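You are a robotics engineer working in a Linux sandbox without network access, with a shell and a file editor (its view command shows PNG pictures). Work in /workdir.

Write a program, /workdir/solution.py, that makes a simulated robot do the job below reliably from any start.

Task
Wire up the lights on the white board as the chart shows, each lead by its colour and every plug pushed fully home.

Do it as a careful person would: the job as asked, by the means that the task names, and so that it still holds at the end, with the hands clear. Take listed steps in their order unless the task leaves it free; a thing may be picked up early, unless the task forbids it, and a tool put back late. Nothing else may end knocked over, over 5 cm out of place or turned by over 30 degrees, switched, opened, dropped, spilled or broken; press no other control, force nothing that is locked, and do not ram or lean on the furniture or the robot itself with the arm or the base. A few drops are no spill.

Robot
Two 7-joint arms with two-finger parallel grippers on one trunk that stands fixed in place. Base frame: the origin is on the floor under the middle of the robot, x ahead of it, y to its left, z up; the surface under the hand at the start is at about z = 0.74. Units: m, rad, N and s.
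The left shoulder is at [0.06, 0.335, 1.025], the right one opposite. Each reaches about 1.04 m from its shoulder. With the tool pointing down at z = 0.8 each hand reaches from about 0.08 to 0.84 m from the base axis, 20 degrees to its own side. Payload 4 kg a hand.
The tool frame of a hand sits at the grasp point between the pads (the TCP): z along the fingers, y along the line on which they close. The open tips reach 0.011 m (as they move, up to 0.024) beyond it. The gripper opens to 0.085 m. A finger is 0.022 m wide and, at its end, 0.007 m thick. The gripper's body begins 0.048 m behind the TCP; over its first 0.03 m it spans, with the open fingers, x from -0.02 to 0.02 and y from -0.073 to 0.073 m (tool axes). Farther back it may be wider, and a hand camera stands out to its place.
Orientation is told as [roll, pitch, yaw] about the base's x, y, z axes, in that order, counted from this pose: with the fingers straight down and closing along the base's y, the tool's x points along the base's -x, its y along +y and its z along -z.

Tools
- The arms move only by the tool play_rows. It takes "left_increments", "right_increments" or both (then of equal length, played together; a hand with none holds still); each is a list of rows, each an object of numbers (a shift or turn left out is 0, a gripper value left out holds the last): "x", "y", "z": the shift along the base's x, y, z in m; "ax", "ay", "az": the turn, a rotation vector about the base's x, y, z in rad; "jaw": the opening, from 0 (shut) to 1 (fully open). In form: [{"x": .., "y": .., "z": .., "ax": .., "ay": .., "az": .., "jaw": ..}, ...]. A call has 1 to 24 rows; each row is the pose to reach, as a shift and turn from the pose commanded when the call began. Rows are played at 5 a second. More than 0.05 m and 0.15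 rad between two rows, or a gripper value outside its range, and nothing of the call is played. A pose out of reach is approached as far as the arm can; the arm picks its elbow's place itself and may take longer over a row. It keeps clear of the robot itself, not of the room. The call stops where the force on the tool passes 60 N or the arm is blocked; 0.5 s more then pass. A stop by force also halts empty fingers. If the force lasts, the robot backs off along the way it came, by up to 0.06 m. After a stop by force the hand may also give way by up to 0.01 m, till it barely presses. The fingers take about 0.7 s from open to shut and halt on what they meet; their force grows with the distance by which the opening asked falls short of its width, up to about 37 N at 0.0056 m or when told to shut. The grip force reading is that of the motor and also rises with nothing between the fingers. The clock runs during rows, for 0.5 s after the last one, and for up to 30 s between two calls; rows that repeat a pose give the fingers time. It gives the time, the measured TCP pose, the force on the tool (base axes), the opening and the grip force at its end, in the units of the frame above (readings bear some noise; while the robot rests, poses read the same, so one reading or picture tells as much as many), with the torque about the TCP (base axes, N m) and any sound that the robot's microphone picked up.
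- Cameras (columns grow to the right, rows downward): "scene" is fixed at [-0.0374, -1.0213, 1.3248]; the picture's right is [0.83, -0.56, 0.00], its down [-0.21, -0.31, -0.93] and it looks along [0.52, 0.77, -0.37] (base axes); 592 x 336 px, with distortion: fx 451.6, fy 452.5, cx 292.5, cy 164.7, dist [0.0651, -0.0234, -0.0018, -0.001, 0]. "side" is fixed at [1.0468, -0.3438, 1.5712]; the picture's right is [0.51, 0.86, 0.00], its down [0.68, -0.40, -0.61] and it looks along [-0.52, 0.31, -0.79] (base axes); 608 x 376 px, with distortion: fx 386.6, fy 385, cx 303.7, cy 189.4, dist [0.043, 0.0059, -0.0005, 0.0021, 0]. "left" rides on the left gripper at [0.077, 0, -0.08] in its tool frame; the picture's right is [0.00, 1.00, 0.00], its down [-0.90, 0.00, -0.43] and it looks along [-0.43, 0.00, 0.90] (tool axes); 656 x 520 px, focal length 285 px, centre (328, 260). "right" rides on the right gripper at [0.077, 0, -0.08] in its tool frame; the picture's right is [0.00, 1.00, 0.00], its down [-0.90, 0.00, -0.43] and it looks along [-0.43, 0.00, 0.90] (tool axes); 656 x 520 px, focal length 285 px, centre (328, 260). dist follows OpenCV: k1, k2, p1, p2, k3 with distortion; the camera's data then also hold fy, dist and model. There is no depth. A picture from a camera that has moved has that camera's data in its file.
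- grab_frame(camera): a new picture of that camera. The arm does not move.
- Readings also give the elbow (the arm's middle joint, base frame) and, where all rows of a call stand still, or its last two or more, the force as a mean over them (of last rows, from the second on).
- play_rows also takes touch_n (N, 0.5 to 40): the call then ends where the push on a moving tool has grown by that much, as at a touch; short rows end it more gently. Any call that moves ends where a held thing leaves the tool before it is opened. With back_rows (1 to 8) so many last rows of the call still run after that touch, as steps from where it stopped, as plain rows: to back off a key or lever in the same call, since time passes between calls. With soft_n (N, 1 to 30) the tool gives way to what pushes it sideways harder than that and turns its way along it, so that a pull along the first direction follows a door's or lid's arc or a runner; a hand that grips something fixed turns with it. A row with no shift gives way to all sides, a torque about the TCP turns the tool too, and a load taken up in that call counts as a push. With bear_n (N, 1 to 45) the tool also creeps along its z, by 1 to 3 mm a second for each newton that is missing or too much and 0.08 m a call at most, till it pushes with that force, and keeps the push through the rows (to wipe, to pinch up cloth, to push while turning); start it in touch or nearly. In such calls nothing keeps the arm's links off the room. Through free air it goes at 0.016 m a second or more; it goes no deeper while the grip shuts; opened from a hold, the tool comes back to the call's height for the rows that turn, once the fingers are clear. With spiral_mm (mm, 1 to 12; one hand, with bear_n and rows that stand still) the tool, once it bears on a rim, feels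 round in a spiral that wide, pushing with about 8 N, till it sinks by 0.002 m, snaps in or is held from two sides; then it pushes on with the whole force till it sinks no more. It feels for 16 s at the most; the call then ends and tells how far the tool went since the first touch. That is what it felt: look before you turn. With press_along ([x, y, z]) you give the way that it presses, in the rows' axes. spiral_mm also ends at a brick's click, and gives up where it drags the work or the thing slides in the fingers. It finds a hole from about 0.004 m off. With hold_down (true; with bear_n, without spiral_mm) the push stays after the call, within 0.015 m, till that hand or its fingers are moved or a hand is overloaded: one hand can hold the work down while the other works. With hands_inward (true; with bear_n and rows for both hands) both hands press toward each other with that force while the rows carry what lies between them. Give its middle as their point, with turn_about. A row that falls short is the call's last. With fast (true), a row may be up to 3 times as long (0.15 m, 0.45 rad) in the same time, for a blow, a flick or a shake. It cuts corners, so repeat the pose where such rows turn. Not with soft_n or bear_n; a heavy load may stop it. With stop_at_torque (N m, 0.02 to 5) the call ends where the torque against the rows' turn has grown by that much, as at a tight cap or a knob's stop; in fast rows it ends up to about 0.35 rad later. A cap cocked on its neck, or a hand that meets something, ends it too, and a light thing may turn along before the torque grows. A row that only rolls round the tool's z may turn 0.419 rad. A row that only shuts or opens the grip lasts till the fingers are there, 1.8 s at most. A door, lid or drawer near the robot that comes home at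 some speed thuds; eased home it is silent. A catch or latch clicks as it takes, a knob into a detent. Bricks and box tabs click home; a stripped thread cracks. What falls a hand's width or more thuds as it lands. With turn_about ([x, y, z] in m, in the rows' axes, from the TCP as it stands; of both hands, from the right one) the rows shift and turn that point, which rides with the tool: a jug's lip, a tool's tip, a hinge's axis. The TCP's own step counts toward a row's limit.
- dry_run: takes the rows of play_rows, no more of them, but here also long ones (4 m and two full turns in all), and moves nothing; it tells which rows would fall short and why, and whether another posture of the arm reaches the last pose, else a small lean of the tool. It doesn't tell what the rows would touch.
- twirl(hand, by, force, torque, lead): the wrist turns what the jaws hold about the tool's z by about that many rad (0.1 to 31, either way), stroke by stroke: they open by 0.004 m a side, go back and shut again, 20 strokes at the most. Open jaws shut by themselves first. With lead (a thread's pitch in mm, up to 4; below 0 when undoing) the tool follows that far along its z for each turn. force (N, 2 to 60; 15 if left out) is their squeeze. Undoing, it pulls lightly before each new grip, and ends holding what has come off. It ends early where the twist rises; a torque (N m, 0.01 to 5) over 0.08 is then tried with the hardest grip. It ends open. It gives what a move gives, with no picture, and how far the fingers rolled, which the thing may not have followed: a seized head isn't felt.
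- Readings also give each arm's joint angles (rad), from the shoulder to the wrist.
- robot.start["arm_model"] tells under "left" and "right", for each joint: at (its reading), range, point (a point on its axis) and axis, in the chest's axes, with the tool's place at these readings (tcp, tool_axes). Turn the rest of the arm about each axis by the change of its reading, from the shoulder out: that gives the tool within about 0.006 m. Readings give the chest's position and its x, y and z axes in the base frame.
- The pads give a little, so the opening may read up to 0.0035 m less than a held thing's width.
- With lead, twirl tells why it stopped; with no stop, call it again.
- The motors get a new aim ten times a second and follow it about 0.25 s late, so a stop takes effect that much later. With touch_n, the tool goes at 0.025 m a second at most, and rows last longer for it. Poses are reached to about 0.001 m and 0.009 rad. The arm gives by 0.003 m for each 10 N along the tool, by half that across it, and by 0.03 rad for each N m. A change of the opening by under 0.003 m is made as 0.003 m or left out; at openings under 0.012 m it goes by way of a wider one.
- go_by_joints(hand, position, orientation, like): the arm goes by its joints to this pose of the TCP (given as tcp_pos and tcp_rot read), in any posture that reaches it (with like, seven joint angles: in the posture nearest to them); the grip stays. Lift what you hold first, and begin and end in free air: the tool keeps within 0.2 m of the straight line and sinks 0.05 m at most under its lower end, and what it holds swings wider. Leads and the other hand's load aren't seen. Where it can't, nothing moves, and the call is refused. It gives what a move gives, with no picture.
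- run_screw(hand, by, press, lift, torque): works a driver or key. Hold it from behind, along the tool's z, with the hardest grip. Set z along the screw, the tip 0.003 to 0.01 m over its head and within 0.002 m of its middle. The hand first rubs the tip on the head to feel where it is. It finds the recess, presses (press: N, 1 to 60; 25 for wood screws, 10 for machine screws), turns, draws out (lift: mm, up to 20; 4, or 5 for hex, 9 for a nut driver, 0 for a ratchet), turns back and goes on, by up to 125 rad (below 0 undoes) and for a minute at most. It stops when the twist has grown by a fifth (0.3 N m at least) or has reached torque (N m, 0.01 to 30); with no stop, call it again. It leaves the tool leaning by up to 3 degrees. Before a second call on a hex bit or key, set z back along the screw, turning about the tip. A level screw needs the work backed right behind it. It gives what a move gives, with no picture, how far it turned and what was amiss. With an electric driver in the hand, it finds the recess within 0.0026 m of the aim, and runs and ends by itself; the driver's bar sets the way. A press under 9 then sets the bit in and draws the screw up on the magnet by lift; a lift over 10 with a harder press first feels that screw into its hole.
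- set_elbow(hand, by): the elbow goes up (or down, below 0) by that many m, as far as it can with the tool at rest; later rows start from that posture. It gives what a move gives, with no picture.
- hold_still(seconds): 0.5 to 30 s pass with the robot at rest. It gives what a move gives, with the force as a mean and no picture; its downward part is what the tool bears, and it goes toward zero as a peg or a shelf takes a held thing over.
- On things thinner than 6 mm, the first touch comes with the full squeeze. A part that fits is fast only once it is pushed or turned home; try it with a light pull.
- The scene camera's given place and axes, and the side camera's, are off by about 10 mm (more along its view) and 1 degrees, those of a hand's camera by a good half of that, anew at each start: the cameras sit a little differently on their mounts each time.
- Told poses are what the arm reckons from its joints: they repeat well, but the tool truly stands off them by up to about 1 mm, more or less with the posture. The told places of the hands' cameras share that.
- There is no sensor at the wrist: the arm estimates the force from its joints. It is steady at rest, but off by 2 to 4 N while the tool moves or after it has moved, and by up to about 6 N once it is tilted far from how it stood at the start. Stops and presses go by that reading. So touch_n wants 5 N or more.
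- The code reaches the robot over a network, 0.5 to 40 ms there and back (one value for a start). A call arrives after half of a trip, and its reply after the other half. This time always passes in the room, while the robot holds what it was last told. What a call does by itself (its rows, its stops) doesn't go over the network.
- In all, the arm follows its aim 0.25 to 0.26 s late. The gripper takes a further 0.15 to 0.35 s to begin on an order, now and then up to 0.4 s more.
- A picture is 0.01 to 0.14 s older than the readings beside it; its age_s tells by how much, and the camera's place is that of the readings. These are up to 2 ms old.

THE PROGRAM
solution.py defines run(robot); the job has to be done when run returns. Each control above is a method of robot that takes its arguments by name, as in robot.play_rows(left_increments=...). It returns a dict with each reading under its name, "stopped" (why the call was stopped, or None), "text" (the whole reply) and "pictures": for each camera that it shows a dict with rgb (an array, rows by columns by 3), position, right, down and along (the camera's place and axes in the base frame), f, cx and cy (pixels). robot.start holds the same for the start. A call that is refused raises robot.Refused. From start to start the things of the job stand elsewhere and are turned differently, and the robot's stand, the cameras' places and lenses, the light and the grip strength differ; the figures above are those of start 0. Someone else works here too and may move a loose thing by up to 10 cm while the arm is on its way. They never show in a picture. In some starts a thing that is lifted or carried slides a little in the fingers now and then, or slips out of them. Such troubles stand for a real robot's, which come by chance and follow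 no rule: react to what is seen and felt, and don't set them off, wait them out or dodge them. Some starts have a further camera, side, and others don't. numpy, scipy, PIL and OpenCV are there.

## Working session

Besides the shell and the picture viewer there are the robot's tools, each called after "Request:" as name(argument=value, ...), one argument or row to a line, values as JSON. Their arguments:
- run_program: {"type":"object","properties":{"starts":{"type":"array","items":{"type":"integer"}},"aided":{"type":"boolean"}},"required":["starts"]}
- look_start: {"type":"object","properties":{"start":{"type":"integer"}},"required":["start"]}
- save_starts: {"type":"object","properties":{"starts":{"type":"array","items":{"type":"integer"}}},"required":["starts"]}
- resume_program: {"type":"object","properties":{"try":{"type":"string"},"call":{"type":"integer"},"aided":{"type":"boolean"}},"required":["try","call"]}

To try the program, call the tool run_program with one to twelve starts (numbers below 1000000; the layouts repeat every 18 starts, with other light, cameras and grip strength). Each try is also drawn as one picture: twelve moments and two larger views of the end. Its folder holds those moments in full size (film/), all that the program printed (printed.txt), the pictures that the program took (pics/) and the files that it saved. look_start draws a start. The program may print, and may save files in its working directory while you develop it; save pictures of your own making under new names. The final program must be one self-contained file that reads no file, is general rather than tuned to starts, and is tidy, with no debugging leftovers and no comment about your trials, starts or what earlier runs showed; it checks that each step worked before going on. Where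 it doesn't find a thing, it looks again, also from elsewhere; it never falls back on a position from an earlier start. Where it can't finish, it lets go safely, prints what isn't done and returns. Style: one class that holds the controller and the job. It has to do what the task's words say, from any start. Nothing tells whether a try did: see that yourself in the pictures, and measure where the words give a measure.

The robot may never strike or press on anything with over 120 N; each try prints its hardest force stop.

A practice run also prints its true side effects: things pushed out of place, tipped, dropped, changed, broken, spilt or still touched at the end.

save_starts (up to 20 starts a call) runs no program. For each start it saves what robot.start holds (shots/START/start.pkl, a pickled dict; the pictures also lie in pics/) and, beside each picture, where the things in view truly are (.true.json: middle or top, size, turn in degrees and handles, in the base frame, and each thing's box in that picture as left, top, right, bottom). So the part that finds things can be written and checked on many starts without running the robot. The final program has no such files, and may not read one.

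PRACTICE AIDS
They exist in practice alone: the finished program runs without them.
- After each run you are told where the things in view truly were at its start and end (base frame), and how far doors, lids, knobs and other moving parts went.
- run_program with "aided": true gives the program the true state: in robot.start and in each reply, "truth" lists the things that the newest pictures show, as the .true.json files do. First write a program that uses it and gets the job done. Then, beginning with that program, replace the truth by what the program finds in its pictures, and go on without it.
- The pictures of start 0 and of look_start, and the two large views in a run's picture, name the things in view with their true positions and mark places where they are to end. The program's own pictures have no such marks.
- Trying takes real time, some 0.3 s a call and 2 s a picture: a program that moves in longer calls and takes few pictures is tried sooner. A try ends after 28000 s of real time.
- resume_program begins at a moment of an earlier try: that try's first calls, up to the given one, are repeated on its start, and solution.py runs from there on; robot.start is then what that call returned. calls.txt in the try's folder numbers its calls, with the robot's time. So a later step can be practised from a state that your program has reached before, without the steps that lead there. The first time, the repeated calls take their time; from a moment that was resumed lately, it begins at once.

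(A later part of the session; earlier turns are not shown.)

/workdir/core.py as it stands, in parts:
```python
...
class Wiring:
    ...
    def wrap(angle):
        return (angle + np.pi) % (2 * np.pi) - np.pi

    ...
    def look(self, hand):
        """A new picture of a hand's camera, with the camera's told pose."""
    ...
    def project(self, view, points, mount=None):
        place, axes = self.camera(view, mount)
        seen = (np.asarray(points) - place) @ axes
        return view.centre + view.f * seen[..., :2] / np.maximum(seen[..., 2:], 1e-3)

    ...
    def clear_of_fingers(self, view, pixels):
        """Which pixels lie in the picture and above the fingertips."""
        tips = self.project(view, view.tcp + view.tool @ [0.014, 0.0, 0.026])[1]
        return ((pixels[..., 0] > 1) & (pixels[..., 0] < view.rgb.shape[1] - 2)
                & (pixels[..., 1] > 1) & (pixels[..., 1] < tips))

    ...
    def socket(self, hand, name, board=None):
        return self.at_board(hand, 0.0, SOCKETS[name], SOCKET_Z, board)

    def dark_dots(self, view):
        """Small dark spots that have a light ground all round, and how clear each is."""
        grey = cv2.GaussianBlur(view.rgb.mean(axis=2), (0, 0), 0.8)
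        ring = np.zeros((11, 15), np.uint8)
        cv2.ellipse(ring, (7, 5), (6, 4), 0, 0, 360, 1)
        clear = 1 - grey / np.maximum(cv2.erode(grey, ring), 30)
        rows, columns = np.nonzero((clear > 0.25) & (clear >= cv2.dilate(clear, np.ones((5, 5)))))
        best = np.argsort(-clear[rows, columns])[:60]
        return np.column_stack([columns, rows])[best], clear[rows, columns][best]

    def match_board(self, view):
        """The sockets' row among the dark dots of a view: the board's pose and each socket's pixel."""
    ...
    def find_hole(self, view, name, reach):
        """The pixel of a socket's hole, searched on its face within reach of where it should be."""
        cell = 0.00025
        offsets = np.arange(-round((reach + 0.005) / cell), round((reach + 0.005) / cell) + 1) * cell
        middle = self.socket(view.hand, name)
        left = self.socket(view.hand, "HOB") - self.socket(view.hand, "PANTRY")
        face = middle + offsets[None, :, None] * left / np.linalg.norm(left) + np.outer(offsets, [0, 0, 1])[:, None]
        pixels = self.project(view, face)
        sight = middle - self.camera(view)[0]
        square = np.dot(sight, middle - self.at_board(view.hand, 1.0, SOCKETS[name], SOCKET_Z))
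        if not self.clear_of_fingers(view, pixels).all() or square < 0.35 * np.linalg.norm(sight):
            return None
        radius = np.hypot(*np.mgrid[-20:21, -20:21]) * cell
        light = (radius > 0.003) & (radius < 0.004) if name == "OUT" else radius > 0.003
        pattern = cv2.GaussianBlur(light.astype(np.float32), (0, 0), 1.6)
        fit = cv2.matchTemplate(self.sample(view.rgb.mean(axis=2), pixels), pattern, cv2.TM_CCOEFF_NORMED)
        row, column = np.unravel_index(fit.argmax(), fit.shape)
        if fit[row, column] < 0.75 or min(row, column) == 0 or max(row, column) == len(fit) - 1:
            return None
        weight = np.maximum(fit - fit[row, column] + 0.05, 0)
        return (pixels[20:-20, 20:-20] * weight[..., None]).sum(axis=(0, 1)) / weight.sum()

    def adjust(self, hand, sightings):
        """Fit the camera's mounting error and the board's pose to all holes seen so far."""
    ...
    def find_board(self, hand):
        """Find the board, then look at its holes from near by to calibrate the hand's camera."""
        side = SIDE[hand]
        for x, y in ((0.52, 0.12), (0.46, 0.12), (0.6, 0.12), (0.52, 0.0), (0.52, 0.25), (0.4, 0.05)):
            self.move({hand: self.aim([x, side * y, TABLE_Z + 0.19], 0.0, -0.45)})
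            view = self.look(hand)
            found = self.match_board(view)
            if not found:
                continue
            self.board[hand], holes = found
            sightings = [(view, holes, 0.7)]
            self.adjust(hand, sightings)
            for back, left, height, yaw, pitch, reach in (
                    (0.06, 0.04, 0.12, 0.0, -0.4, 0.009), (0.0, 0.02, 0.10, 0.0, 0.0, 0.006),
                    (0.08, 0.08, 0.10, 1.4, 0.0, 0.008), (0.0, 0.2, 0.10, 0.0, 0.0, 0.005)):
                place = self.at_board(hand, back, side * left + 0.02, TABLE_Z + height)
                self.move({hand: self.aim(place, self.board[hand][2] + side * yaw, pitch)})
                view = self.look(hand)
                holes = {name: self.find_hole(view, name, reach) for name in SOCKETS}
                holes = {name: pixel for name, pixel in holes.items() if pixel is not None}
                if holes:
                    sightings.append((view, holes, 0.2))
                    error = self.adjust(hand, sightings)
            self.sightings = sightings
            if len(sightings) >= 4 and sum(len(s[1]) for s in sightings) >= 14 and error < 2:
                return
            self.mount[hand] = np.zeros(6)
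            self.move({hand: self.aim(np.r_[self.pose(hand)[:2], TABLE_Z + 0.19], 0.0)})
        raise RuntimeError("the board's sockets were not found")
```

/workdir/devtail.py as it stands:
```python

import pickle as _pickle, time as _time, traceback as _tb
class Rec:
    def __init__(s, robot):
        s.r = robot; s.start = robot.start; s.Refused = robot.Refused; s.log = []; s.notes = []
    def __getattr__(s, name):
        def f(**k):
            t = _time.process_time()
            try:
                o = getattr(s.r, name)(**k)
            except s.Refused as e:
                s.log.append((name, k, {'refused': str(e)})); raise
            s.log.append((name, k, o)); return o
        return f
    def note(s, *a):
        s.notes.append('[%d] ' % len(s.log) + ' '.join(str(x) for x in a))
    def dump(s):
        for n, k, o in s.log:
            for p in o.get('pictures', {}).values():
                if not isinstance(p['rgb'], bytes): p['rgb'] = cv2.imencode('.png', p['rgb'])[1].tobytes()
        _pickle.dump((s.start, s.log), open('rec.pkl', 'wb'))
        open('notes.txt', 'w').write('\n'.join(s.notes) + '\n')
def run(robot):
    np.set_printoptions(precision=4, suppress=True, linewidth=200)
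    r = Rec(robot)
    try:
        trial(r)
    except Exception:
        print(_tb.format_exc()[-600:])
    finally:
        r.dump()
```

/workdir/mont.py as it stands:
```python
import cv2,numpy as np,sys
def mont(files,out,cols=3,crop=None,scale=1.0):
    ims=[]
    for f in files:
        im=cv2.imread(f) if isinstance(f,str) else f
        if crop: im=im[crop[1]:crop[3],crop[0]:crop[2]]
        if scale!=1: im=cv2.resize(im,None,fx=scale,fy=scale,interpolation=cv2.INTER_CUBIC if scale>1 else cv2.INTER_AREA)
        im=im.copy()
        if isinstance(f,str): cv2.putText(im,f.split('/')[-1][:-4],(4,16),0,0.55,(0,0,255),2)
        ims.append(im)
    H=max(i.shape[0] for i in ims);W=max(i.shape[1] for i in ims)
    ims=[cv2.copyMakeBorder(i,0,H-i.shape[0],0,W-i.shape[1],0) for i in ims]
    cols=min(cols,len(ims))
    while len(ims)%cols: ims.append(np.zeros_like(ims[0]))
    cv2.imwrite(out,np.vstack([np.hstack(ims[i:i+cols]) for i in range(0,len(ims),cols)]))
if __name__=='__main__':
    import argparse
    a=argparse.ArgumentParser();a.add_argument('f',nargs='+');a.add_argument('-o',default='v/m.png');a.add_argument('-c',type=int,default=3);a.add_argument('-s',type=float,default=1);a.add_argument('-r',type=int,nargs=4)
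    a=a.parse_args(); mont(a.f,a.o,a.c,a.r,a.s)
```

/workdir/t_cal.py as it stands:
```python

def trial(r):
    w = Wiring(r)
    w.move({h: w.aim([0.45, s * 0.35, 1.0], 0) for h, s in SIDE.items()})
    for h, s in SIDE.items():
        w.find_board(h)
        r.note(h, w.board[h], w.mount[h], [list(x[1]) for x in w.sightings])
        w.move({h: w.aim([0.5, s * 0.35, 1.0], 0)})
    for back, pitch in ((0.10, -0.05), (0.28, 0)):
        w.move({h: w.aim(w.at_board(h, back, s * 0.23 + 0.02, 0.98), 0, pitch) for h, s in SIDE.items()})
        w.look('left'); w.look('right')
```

Request:
run_program(
  starts=[0,1,3,5,8,11],
  aided=true,
)

```text
start 0: the program ran to its end; ended at 37 s after 29 calls; force stops 0; side effects: none; picture: runs/006_start0/film.png
truly, at the start (base frame, m): black lead middle [0.657, -0.121, 0.743]; black plug middle [0.653, 0.131, 0.746], turned 40.0 degrees; black plug middle [0.661, -0.372, 0.746], turned -162.0 degrees; blue lead middle [0.514, -0.147, 0.743]; blue plug middle [0.462, 0.1, 0.746], turned -119.0 degrees; blue plug middle [0.566, -0.393, 0.746], turned -125.0 degrees; red lead middle [0.631, -0.001, 0.744]; red plug middle [0.607, 0.249, 0.746], turned 170.0 degrees; red plug middle [0.647, -0.251, 0.746], turned -14.0 degrees; yellow lead middle [0.612, 0.053, 0.743]; yellow plug middle [0.652, 0.299, 0.746], turned -131.0 degrees; yellow plug middle [0.569, -0.193, 0.746], turned -94.0 degrees
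truly, at the end (base frame, m): black lead middle [0.657, -0.121, 0.743]; black plug middle [0.653, 0.131, 0.746], turned 40.0 degrees; black plug middle [0.661, -0.372, 0.746], turned -162.0 degrees; blue lead middle [0.514, -0.147, 0.743]; blue plug middle [0.462, 0.1, 0.746], turned -119.0 degrees; blue plug middle [0.566, -0.393, 0.746], turned -125.0 degrees; red lead middle [0.631, -0.001, 0.744]; red plug middle [0.607, 0.249, 0.746], turned 170.0 degrees; red plug middle [0.647, -0.251, 0.746], turned -14.0 degrees; yellow lead middle [0.612, 0.053, 0.743]; yellow plug middle [0.652, 0.299, 0.746], turned -131.0 degrees; yellow plug middle [0.569, -0.193, 0.746], turned -94.0 degrees

start 1: the program ran to its end; ended at 36 s after 31 calls; force stops 0; side effects: none; picture: runs/006_start1/film.png
truly, at the start (base frame, m): black lead middle [0.563, -0.03, 0.743]; black plug middle [0.538, 0.221, 0.746], turned -37.0 degrees; black plug middle [0.587, -0.28, 0.746], turned -134.0 degrees; blue lead middle [0.482, -0.097, 0.744]; blue plug middle [0.503, 0.149, 0.746], turned -136.0 degrees; blue plug middle [0.498, -0.347, 0.746], turned -80.0 degrees; red lead middle [0.582, 0.048, 0.743]; red plug middle [0.59, 0.3, 0.746], turned -133.0 degrees; red plug middle [0.574, -0.203, 0.746], turned -92.0 degrees; yellow lead middle [0.465, 0.088, 0.743]; yellow plug middle [0.472, 0.335, 0.746], turned 0.0 degrees; yellow plug middle [0.536, -0.148, 0.746], turned 109.0 degrees
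truly, at the end (base frame, m): black lead middle [0.563, -0.03, 0.743]; black plug middle [0.538, 0.221, 0.746], turned -37.0 degrees; black plug middle [0.587, -0.28, 0.746], turned -134.0 degrees; blue lead middle [0.482, -0.097, 0.744]; blue plug middle [0.503, 0.149, 0.746], turned -136.0 degrees; blue plug middle [0.498, -0.347, 0.746], turned -80.0 degrees; red lead middle [0.582, 0.048, 0.743]; red plug middle [0.59, 0.3, 0.746], turned -133.0 degrees; red plug middle [0.574, -0.203, 0.746], turned -92.0 degrees; yellow lead middle [0.465, 0.088, 0.743]; yellow plug middle [0.472, 0.335, 0.746], turned 0.0 degrees; yellow plug middle [0.536, -0.148, 0.746], turned 109.0 degrees
Traceback (most recent call last):
  File "solution.py", line 253, in run
    trial(r)
    ~~~~~^^^
  File "solution.py", line 263, in trial
    w.find_board(h)
    ~~~~~~~~~~~~^^^
  File "solution.py", line 226, in find_board
    raise RuntimeError("the board's sockets were not found")
RuntimeError: the board's sockets were not found

start 3: the program ran to its end; ended at 48 s after 44 calls; force stops 0; side effects: none; picture: runs/006_start3/film.png
truly, at the start (base frame, m): black lead middle [0.564, -0.15, 0.743]; black plug middle [0.554, 0.102, 0.746], turned 66.0 degrees; black plug middle [0.572, -0.402, 0.746], turned 121.0 degrees; blue lead middle [0.466, -0.071, 0.743]; blue plug middle [0.419, 0.177, 0.746], turned -120.0 degrees; blue plug middle [0.513, -0.318, 0.746], turned -126.0 degrees; red lead middle [0.586, 0.011, 0.743]; red plug middle [0.586, 0.258, 0.746], turned -72.0 degrees; red plug middle [0.585, -0.236, 0.746], turned 14.0 degrees; yellow lead middle [0.597, 0.086, 0.744]; yellow plug middle [0.608, 0.338, 0.746], turned 97.0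 degrees; yellow plug middle [0.586, -0.165, 0.746], turned 164.0 degrees
truly, at the end (base frame, m): black lead middle [0.564, -0.15, 0.743]; black plug middle [0.554, 0.102, 0.746], turned 66.0 degrees; black plug middle [0.572, -0.402, 0.746], turned 121.0 degrees; blue lead middle [0.466, -0.071, 0.743]; blue plug middle [0.419, 0.177, 0.746], turned -120.0 degrees; blue plug middle [0.513, -0.318, 0.746], turned -126.0 degrees; red lead middle [0.586, 0.011, 0.743]; red plug middle [0.586, 0.258, 0.746], turned -72.0 degrees; red plug middle [0.585, -0.236, 0.746], turned 14.0 degrees; yellow lead middle [0.597, 0.086, 0.744]; yellow plug middle [0.608, 0.338, 0.746], turned 97.0 degrees; yellow plug middle [0.586, -0.165, 0.746], turned 164.0 degrees
Traceback (most recent call last):
  File "solution.py", line 253, in run
    trial(r)
    ~~~~~^^^
  File "solution.py", line 263, in trial
    w.find_board(h)
    ~~~~~~~~~~~~^^^
  File "solution.py", line 226, in find_board
    raise RuntimeError("the board's sockets were not found")
RuntimeError: the board's sockets were not found

start 5: the program ran to its end; ended at 58 s after 68 calls; force stops 0; side effects: none; picture: runs/006_start5/film.png
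truly, at the start (base frame, m): black lead middle [0.603, 0.07, 0.744]; black plug middle [0.648, 0.317, 0.746], turned 30.0 degrees; black plug middle [0.552, -0.176, 0.746], turned -124.0 degrees; blue lead middle [0.604, 0.0, 0.744]; blue plug middle [0.617, 0.246, 0.746], turned -105.0 degrees; blue plug middle [0.632, -0.249, 0.746], turned 11.0 degrees; red lead middle [0.665, 0.141, 0.743]; red plug middle [0.654, 0.393, 0.746], turned -166.0 degrees; red plug middle [0.677, -0.11, 0.746], turned 116.0 degrees; yellow lead middle [0.605, 0.071, 0.743]; yellow plug middle [0.597, 0.32, 0.746], turned 140.0 degrees; yellow plug middle [0.594, -0.178, 0.746], turned 102.0 degrees
truly, at the end (base frame, m): black lead middle [0.603, 0.07, 0.744]; black plug middle [0.648, 0.317, 0.746], turned 30.0 degrees; black plug middle [0.552, -0.176, 0.746], turned -124.0 degrees; blue lead middle [0.604, 0.0, 0.744]; blue plug middle [0.617, 0.246, 0.746], turned -105.0 degrees; blue plug middle [0.632, -0.249, 0.746], turned 11.0 degrees; red lead middle [0.665, 0.141, 0.743]; red plug middle [0.654, 0.393, 0.746], turned -166.0 degrees; red plug middle [0.677, -0.11, 0.746], turned 116.0 degrees; yellow lead middle [0.605, 0.071, 0.743]; yellow plug middle [0.597, 0.32, 0.746], turned 140.0 degrees; yellow plug middle [0.594, -0.178, 0.746], turned 102.0 degrees
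Traceback (most recent call last):
  File "solution.py", line 253, in run
    trial(r)
    ~~~~~^^^
  File "solution.py", line 263, in trial
    w.find_board(h)
    ~~~~~~~~~~~~^^^
  File "solution.py", line 226, in find_board
    raise RuntimeError("the board's sockets were not found")
RuntimeError: the board's sockets were not found

start 8: the program ran to its end; ended at 28 s after 26 calls; force stops 0; side effects: none; picture: runs/006_start8/film.png
truly, at the start (base frame, m): black lead middle [0.658, 0.043, 0.743]; black plug middle [0.663, 0.295, 0.746], turned -25.0 degrees; black plug middle [0.652, -0.209, 0.746], turned -151.0 degrees; blue lead middle [0.551, 0.135, 0.743]; blue plug middle [0.59, 0.384, 0.746], turned -139.0 degrees; blue plug middle [0.512, -0.114, 0.746], turned -146.0 degrees; red lead middle [0.679, 0.182, 0.743]; red plug middle [0.673, 0.434, 0.746], turned -135.0 degrees; red plug middle [0.685, -0.069, 0.746], turned -88.0 degrees; yellow lead middle [0.577, 0.063, 0.743]; yellow plug middle [0.622, 0.311, 0.746], turned -130.0 degrees; yellow plug middle [0.532, -0.184, 0.746], turned -56.0 degrees
truly, at the end (base frame, m): black lead middle [0.658, 0.043, 0.743]; black plug middle [0.663, 0.295, 0.746], turned -25.0 degrees; black plug middle [0.652, -0.209, 0.746], turned -151.0 degrees; blue lead middle [0.551, 0.135, 0.743]; blue plug middle [0.59, 0.384, 0.746], turned -139.0 degrees; blue plug middle [0.512, -0.114, 0.746], turned -146.0 degrees; red lead middle [0.679, 0.182, 0.743]; red plug middle [0.673, 0.434, 0.746], turned -135.0 degrees; red plug middle [0.685, -0.069, 0.746], turned -88.0 degrees; yellow lead middle [0.577, 0.063, 0.743]; yellow plug middle [0.622, 0.311, 0.746], turned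 -130.0 degrees; yellow plug middle [0.532, -0.184, 0.746], turned -56.0 degrees
Traceback (most recent call last):
  File "solution.py", line 253, in run
    trial(r)
    ~~~~~^^^
  File "solution.py", line 263, in trial
    w.find_board(h)
    ~~~~~~~~~~~~^^^
  File "solution.py", line 226, in find_board
    raise RuntimeError("the board's sockets were not found")
RuntimeError: the board's sockets were not found

start 11: the program ran to its end; ended at 38 s after 33 calls; force stops 0; side effects: none; picture: runs/006_start11/film.png
truly, at the start (base frame, m): black lead middle [0.558, -0.101, 0.743]; black plug middle [0.554, 0.144, 0.748], turned -161.0 degrees; black plug middle [0.527, -0.349, 0.746], turned -13.0 degrees; blue lead middle [0.476, 0.003, 0.743]; blue plug middle [0.486, 0.255, 0.746], turned -133.0 degrees; blue plug middle [0.466, -0.248, 0.746], turned -139.0 degrees; red lead middle [0.534, -0.032, 0.744]; red plug middle [0.545, 0.218, 0.746], turned 100.0 degrees; red plug middle [0.507, -0.278, 0.746], turned -108.0 degrees; yellow lead middle [0.555, 0.073, 0.744]; yellow plug middle [0.602, 0.318, 0.746], turned -107.0 degrees; yellow plug middle [0.495, -0.169, 0.746], turned -152.0 degrees; wiring chart middle [0.874, -0.117, 0.873], turned -89.0 degrees
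truly, at the end (base frame, m): black lead middle [0.558, -0.101, 0.743]; black plug middle [0.554, 0.144, 0.748], turned -161.0 degrees; black plug middle [0.527, -0.349, 0.746], turned -13.0 degrees; blue lead middle [0.476, 0.003, 0.743]; blue plug middle [0.486, 0.255, 0.746], turned -133.0 degrees; blue plug middle [0.466, -0.248, 0.746], turned -139.0 degrees; red lead middle [0.534, -0.032, 0.744]; red plug middle [0.545, 0.218, 0.746], turned 100.0 degrees; red plug middle [0.507, -0.278, 0.746], turned -108.0 degrees; yellow lead middle [0.555, 0.073, 0.744]; yellow plug middle [0.602, 0.318, 0.746], turned -107.0 degrees; yellow plug middle [0.495, -0.169, 0.746], turned -152.0 degrees
Traceback (most recent call last):
  File "solution.py", line 253, in run
    trial(r)
    ~~~~~^^^
  File "solution.py", line 263, in trial
    w.find_board(h)
    ~~~~~~~~~~~~^^^
  File "solution.py", line 226, in find_board
    raise RuntimeError("the board's sockets were not found")
RuntimeError: the board's sockets were not found
```

```bash
cd /workdir; cat > rp.py <<'E'
import pickle,cv2,numpy as np,importlib,sys
from mont import mont
np.set_printoptions(precision=4,suppress=True,linewidth=200)
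def load(d):
    start,log=pickle.load(open(d+'/rec.pkl','rb'))
    return start,log
def dec(o):
    o=dict(o)
    if o.get('pictures'):
        o['pictures']={c:dict(p,rgb=cv2.imdecode(np.frombuffer(p['rgb'],np.uint8),1)) for c,p in o['pictures'].items()}
    return o
class Replay:
    class Refused(Exception): pass
    def __init__(s,d):
        s.start,s.all=load(d); s.i=0; s.log=[]; s.notes=[]; s.quiet=False
    def note(s,*a):
        if not s.quiet: print('[%d]'%s.i,*a)
    def __getattr__(s,name):
        def f(**k):
            if s.i>=len(s.all): raise EOFError('end of record')
            n,kk,o=s.all[s.i]
            if n!=name: raise EOFError('diverged at %d: %s vs %s'%(s.i,name,n))
            s.i+=1; s.log.append(s.all[s.i-1])
            if 'refused' in o: raise s.Refused(o['refused'])
            return dec(o)
        return f
def views(d,w=None):
    "all views of a record: (call index, view, truth)"
    import core
    r=Replay(d); w=w or core.Wiring(r); w.robot=r; w.reading=r.start; out=[]
    for i,(n,k,o) in enumerate(r.all):
        if n=='grab_frame':
            if k['camera'] in('left','right'):
                r.i=i; v=w.look(k['camera']); v.reading=w.reading; out.append((i,v,o.get('truth')))
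        elif 'left_tcp_pos' in o:
            w.reading=o
            for h in w.yaw: w.yaw[h]+=w.wrap(o[h+'_tcp_rot'][2]-w.yaw[h])
    return w,out
def bgr(v): return np.ascontiguousarray(v.rgb[...,::-1].astype(np.uint8))
E
cat > d1.py <<'E'
from rp import *
ims=[]
for s in (1,3,5,8):
    w,V=views(f'runs/006_start{s}')
    print(s,[(i,v.hand[0],round(v.tcp[2],2)) for i,v,t in V][:14])
    for i,v,t in V[:1]:
        px,cl=w.dark_dots(v); im=bgr(v)
        for p,c in zip(px,cl): cv2.circle(im,tuple(map(int,p)),7,(0,255,0),1)
        print(w.match_board(v),cl.round(2)); ims.append(im[150:400])
mont(ims,'v/m.png',2,None,1.3)
E
python3 d1.py
```

```text
1 [(2, 'l', np.float64(0.93)), (4, 'l', np.float64(0.86)), (6, 'l', np.float64(0.84)), (8, 'l', np.float64(0.84)), (10, 'l', np.float64(0.84)), (13, 'l', np.float64(0.93)), (15, 'l', np.float64(0.86)), (17, 'l', np.float64(0.84)), (19, 'l', np.float64(0.84)), (21, 'l', np.float64(0.84)), (24, 'l', np.float64(0.93)), (26, 'l', np.float64(0.93)), (28, 'l', np.float64(0.93)), (30, 'l', np.float64(0.93))]
(array([ 0.6384, -0.0299,  0.0065]), {'HOB': array([487, 246]), 'IN': array([256, 245]), 'A': array([220, 245]), 'B': array([183, 245]), 'C': array([147, 245])}) [0.97 0.97 0.97 0.94 0.94 0.93 0.92 0.91 0.91 0.9  0.9  0.9  0.9  0.89 0.87 0.87 0.87 0.87 0.86 0.86 0.85 0.85 0.85 0.85 0.85 0.85 0.85 0.84 0.84 0.83 0.83 0.83 0.83 0.83 0.83 0.83 0.82 0.82 0.82
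 0.81 0.81 0.81 0.81 0.81 0.81 0.81 0.8  0.8  0.8  0.8  0.79 0.79 0.78 0.78 0.77 0.76 0.76 0.76 0.76 0.76]
3 [(2, 'l', np.float64(0.93)), (4, 'l', np.float64(0.93)), (6, 'l', np.float64(0.86)), (8, 'l', np.float64(0.84)), (10, 'l', np.float64(0.84)), (12, 'l', np.float64(0.84)), (15, 'r', np.float64(0.93)), (17, 'r', np.float64(0.86)), (19, 'r', np.float64(0.84)), (21, 'r', np.float64(0.84)), (23, 'r', np.float64(0.84)), (26, 'r', np.float64(0.93)), (28, 'r', np.float64(0.86)), (30, 'r', np.float64(0.84))]
None [0.96 0.96 0.96 0.95 0.94 0.94 0.94 0.94 0.94 0.93 0.93 0.93 0.93 0.92 0.92 0.92 0.92 0.92 0.91 0.9  0.9  0.9  0.9  0.9  0.89 0.89 0.89 0.89 0.89 0.88 0.88 0.87 0.87 0.87 0.87 0.87 0.87 0.87 0.87
 0.87 0.86 0.86 0.86 0.86 0.86 0.86 0.86 0.86 0.86 0.85 0.85 0.85 0.85 0.85 0.85 0.85 0.85 0.84 0.84 0.84]
5 [(2, 'l', np.float64(0.93)), (4, 'l', np.float64(0.86)), (6, 'l', np.float64(0.84)), (8, 'l', np.float64(0.84)), (10, 'l', np.float64(0.84)), (13, 'l', np.float64(0.93)), (15, 'l', np.float64(0.86)), (17, 'l', np.float64(0.84)), (19, 'l', np.float64(0.84)), (21, 'l', np.float64(0.84)), (24, 'l', np.float64(0.93)), (26, 'l', np.float64(0.86)), (28, 'l', np.float64(0.84)), (30, 'l', np.float64(0.84))]
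(array([ 0.7296,  0.0824, -0.0035]), {'HOB': array([546, 294]), 'IN': array([357, 294]), 'A': array([327, 294]), 'B': array([298, 294]), 'C': array([268, 294]), 'SINK': array([185, 294])}) [0.97 0.96 0.96 0.94 0.94 0.94 0.94 0.93 0.93 0.93 0.93 0.92 0.92 0.92 0.92 0.91 0.91 0.91 0.91 0.9  0.89 0.89 0.89 0.89 0.89 0.89 0.89 0.88 0.88 0.88 0.88 0.88 0.88 0.87 0.87 0.87 0.87 0.86 0.86
 0.86 0.85 0.85 0.85 0.85 0.84 0.84 0.84 0.84 0.83 0.83 0.82 0.82 0.82 0.81 0.81 0.81 0.81 0.8  0.78 0.77]
8 [(2, 'l', np.float64(0.93)), (4, 'l', np.float64(0.93)), (6, 'l', np.float64(0.86)), (8, 'l', np.float64(0.84)), (10, 'l', np.float64(0.84)), (12, 'l', np.float64(0.84)), (15, 'r', np.float64(0.93)), (17, 'r', np.float64(0.93)), (19, 'r', np.float64(0.93)), (21, 'r', np.float64(0.93)), (23, 'r', np.float64(0.93)), (25, 'r', np.float64(0.93))]
None [0.95 0.94 0.94 0.94 0.94 0.93 0.93 0.93 0.93 0.92 0.92 0.92 0.91 0.91 0.91 0.91 0.91 0.9  0.9  0.9  0.9  0.89 0.89 0.89 0.89 0.89 0.89 0.88 0.88 0.88 0.88 0.88 0.88 0.88 0.87 0.87 0.87 0.87 0.87
 0.86 0.86 0.86 0.86 0.85 0.85 0.85 0.85 0.85 0.85 0.85 0.85 0.85 0.85 0.85 0.84 0.84 0.84 0.84 0.84 0.84]
```

View /workdir/v/m.png

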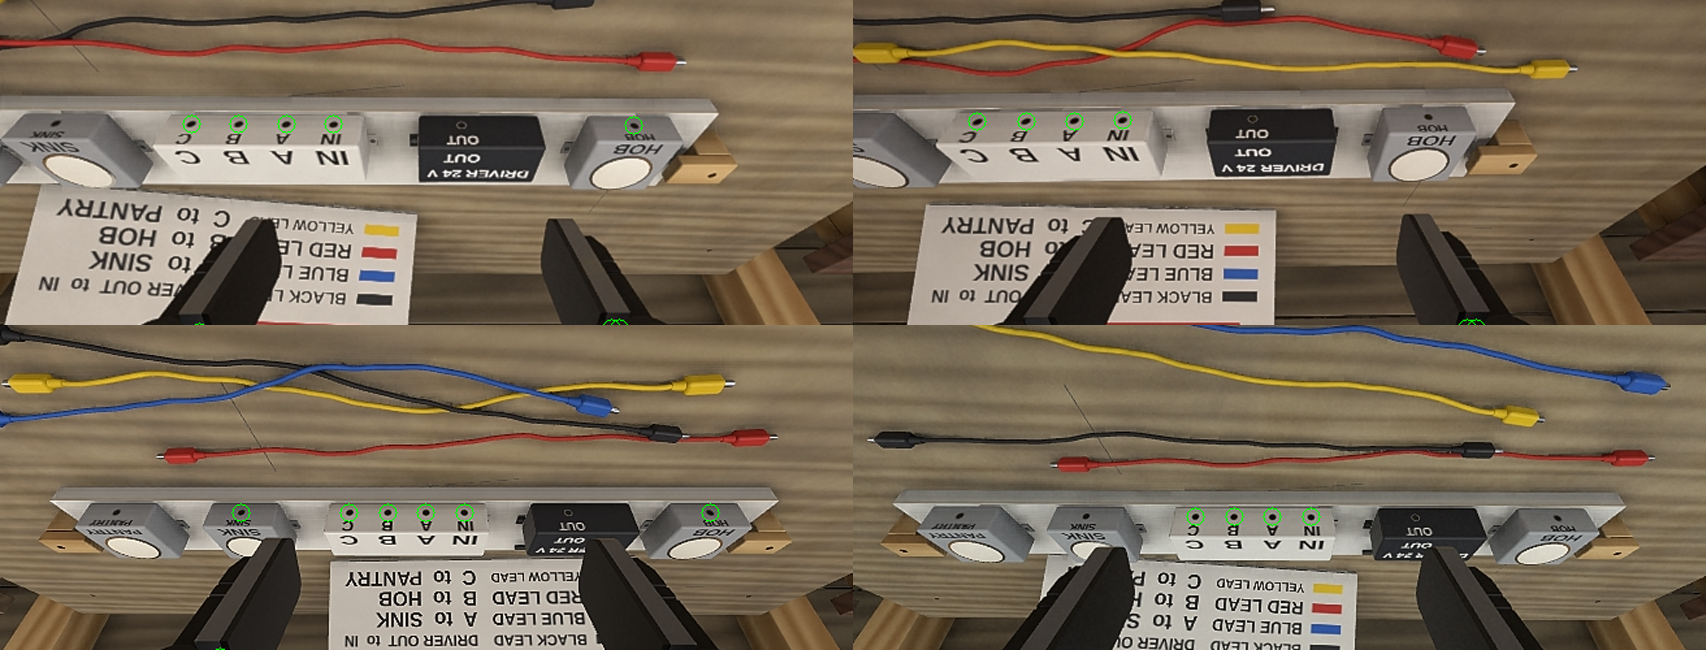

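```bash
cd /workdir; python3 - <<'E'
s=open('core.py').read()
s=s.replace("""        clear = 1 - grey / np.maximum(cv2.erode(grey, ring), 30)
""","""        ground = cv2.erode(grey, ring)
        clear = (ground - grey) / (ground + 20)
""").replace("(clear > 0.25)","(clear > 0.2)")
open('core.py','w').write(s)
E
cat > d1.py <<'E'
from rp import *
import core
ims=[]
for s in (0,1,3,5,8,11):
    w,V=views(f'runs/006_start{s}')
    for k,(i,v,t) in enumerate(V):
        if v.tcp[2]<0.92 or v.tcp[2]>0.95: continue
        m=w.match_board(v); px,cl=w.dark_dots(v)
        print(s,i,v.hand,len(px),m and m[0],m and list(m[1]))
        if k+4<len(V) and V[k+1][1].tcp[2]<0.9 and m:
            h=v.hand; w.mount[h]=np.zeros(6); w.board[h]=m[0]; S=[(v,m[1],0.7)]; w.adjust(h,S)
            for j,reach in zip(range(1,5),(0.009,0.006,0.008,0.005)):
                u=V[k+j][1]; H={n:w.find_hole(u,n,reach) for n in core.SOCKETS}; H={n:p for n,p in H.items() if p is not None}
                if H: S.append((u,H,0.2)); e=w.adjust(h,S)
                print('     ',list(H),round(e,2),w.board[h],w.mount[h])
                if s in(1,5) and k==0:
                    im=bgr(u)
                    for n in core.SOCKETS: cv2.circle(im,tuple(map(int,w.project(u,w.socket(h,n)).clip(-999,999))),10,(0,255,0) if n in H else (0,0,255),1)
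                    ims.append(im[100:400])
            if s!=0: break
mont(ims,'v/m.png',2,None,1.0)
E
python3 d1.py
```

```text
0 2 left 33 [ 0.6918 -0.0813  0.0172] ['HOB', 'IN', 'A', 'B', 'C', 'SINK']
      ['OUT', 'IN', 'A', 'B', 'C', 'SINK'] 0.27 [ 0.6861 -0.0795  0.0017] [-0.     -0.0008  0.0005  0.0045 -0.002   0.0061]
      ['OUT', 'IN', 'A', 'B', 'C'] 0.28 [ 0.6838 -0.0797  0.0011] [-0.0002 -0.0028 -0.0013  0.0026 -0.0024  0.0064]
      ['A'] 0.28 [ 0.6848 -0.0811  0.0012] [-0.0016 -0.0018 -0.0007  0.0038 -0.0022  0.0063]
      ['HOB', 'OUT', 'IN'] 0.31 [ 0.6849 -0.0812  0.0008] [-0.0017 -0.0019 -0.0008  0.0033 -0.0025  0.0068]
0 13 right 51 [ 0.6793 -0.0763  0.009 ] ['HOB', 'IN', 'A', 'B', 'C', 'SINK', 'PANTRY']
      [] 0.31 [ 0.6862 -0.0737  0.0044] [ 0.      0.0029 -0.0023 -0.0039  0.0031  0.0039]
      ['IN', 'A', 'B', 'C'] 0.31 [ 0.6845 -0.0744  0.0011] [ 0.0001  0.001  -0.004  -0.0061  0.0006  0.0056]
      ['A', 'B', 'C'] 0.29 [ 0.6841 -0.0726  0.001 ] [ 0.0018  0.0004 -0.0041 -0.0074  0.0008  0.0055]
      ['C', 'SINK', 'PANTRY'] 0.28 [ 0.6842 -0.0727 -0.    ] [ 0.002   0.0005 -0.0042 -0.0069  0.      0.0059]
1 2 left 45 [ 0.6381 -0.0295 -0.002 ] ['HOB', 'IN', 'A', 'B', 'C', 'SINK']
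      [] 0.28 [ 0.64   -0.0299 -0.0043] [-0.      0.0012 -0.001  -0.0015  0.0025  0.0031]
      [] 0.28 [ 0.64   -0.0299 -0.0043] [-0.      0.0012 -0.001  -0.0015  0.0025  0.0031]
      [] 0.28 [ 0.64   -0.0299 -0.0043] [-0.      0.0012 -0.001  -0.0015  0.0025  0.0031]
      [] 0.28 [ 0.64   -0.0299 -0.0043] [-0.      0.0012 -0.001  -0.0015  0.0025  0.0031]
3 2 left 42 [ 0.6333 -0.079   0.0085] ['HOB', 'IN', 'A', 'B', 'C']
3 4 left 41 [ 0.6326 -0.0811  0.0143] ['HOB', 'IN', 'A', 'B', 'C', 'SINK']
      ['OUT'] 0.28 [ 0.6351 -0.079   0.0017] [ 0.      0.0016 -0.0011 -0.0034  0.0072  0.0067]
      ['IN', 'A', 'B', 'C'] 0.27 [ 0.6347 -0.0786  0.0022] [ 0.0001  0.0011 -0.0018 -0.004   0.0081  0.0061]
      ['A', 'B'] 0.3 [ 0.6343 -0.0739  0.0011] [ 0.0048  0.0004 -0.0019 -0.006   0.0078  0.0072]
      ['HOB', 'OUT'] 0.31 [ 0.6344 -0.074  -0.0001] [ 0.0046  0.0003 -0.002  -0.0069  0.0082  0.0085]
5 2 left 60 [ 0.7296  0.0832 -0.0035] ['HOB', 'IN', 'A', 'B', 'C', 'SINK', 'PANTRY']
      [] 0.31 [0.7299 0.0809 0.0097] [-0.     -0.0001  0.0001  0.0001 -0.005  -0.0062]
      ['OUT', 'IN', 'A', 'B', 'C'] 0.33 [0.7325 0.0793 0.0056] [ 0.0001 -0.0006  0.0024 -0.0056 -0.0097 -0.0046]
      [] 0.33 [0.7325 0.0793 0.0056] [ 0.0001 -0.0006  0.0024 -0.0056 -0.0097 -0.0046]
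      ['HOB', 'OUT'] 0.35 [0.7329 0.0791 0.0025] [ 0.0001 -0.0004  0.0028 -0.0062 -0.0109 -0.002 ]
8 2 left 55 [0.7368 0.0748 0.0063] ['HOB', 'IN', 'A', 'B', 'C', 'SINK', 'PANTRY']
8 4 left 48 [ 0.7356  0.0775 -0.0063] ['HOB', 'IN', 'A', 'B', 'C', 'SINK', 'PANTRY']
      [] 0.35 [0.7307 0.0754 0.0052] [ 0.     -0.0016  0.0012  0.0029 -0.0033 -0.0042]
      ['OUT', 'IN', 'A', 'B', 'C'] 0.33 [0.7342 0.0738 0.0029] [-0.0001 -0.0001  0.0046  0.0009 -0.0063 -0.0021]
      ['IN', 'A', 'B'] 0.35 [0.7346 0.0761 0.0029] [ 0.0022  0.0009  0.0046  0.0034 -0.0062 -0.0024]
      ['HOB', 'OUT'] 0.47 [0.7347 0.076  0.0018] [ 0.002   0.0008  0.0048  0.0032 -0.0066 -0.0011]
11 2 left 40 [ 0.6338 -0.0367 -0.0038] ['HOB', 'IN', 'A', 'B', 'C', 'SINK']
      ['OUT', 'IN', 'A', 'B', 'C', 'SINK'] 0.38 [ 0.6284 -0.0276  0.0023] [ 0.0001 -0.0056  0.0067 -0.0026  0.0083 -0.0031]
      ['OUT', 'IN', 'A', 'B', 'C'] 0.44 [ 0.6346 -0.0279 -0.0006] [ 0.0001 -0.003   0.0116 -0.0086  0.0062 -0.0012]
      ['IN', 'A', 'B'] 0.42 [ 0.6345 -0.0239 -0.0006] [ 0.0041 -0.0031  0.0115 -0.009   0.0062 -0.0012]
      ['HOB', 'OUT'] 0.44 [ 0.6346 -0.0239 -0.0007] [ 0.004  -0.0031  0.0117 -0.0091  0.0061 -0.0012]
```

View /workdir/v/m.png

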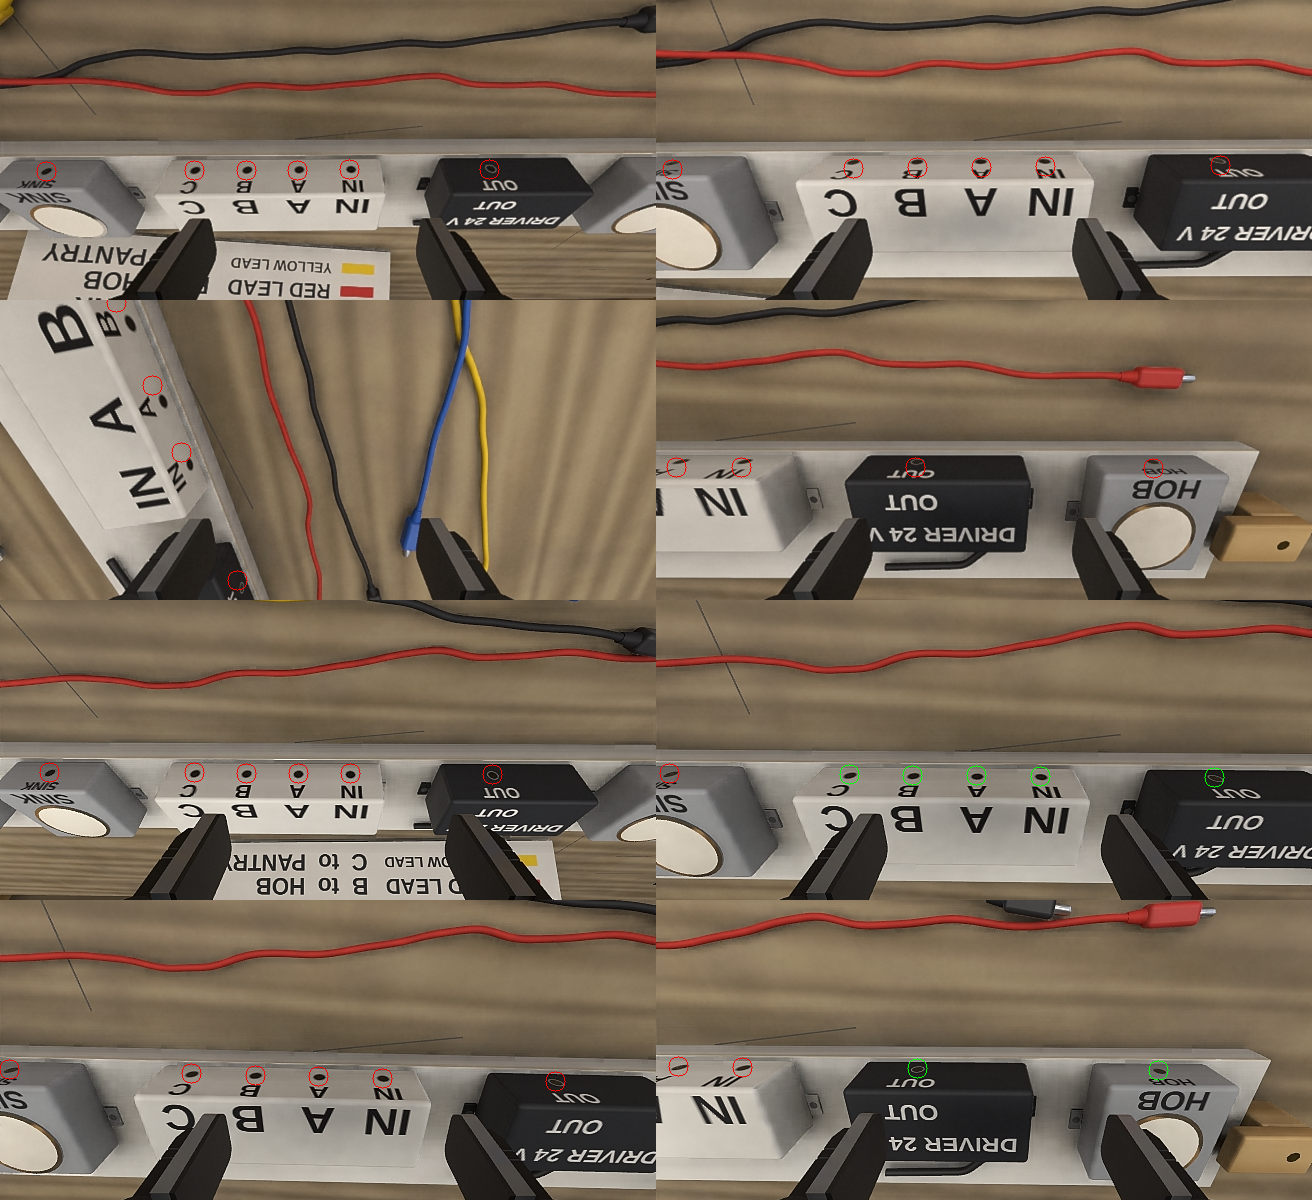

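```bash
cd /workdir; python3 - <<'E'
s=open('core.py').read()
s=s.replace("""        if not self.clear_of_fingers(view, pixels).all() or square < 0.35 * np.linalg.norm(sight):
            return None
""","""        if square < 0.35 * np.linalg.norm(sight):
            return None
""").replace("""        if fit[row, column] < 0.75 or min(row, column) == 0 or max(row, column) == len(fit) - 1:
            return None
""","""        if (fit[row, column] < 0.8 or min(row, column) == 0 or max(row, column) == len(fit) - 1
                or not self.clear_of_fingers(view, pixels[row:row + 41, column:column + 41]).all()):
            return None
""").replace("""                    (0.06, 0.04, 0.12, 0.0, -0.4, 0.009), (0.0, 0.02, 0.10, 0.0, 0.0, 0.006),
                    (0.08, 0.08, 0.10, 1.4, 0.0, 0.008), (0.0, 0.2, 0.10, 0.0, 0.0, 0.005)):""",
"""                    (0.03, 0.03, 0.13, 0.0, -0.45, 0.012), (0.0, 0.0, 0.095, 0.0, -0.6, 0.01),
                    (-0.01, 0.0, 0.09, 0.0, 0.0, 0.008), (0.045, 0.04, 0.095, 0.6, -0.2, 0.015),
                    (0.085, 0.08, 0.095, 1.5, 0.0, 0.008), (0.0, 0.22, 0.095, 0.0, -0.3, 0.005)):""")
s=s.replace("len(sightings) >= 4 and sum(len(s[1]) for s in sightings) >= 14","len(sightings) >= 6 and sum(len(s[1]) for s in sightings) >= 20")
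open('core.py','w').write(s)
E
cat core.py devtail.py t_cal.py > solution.py
```

```text
(no output)
```

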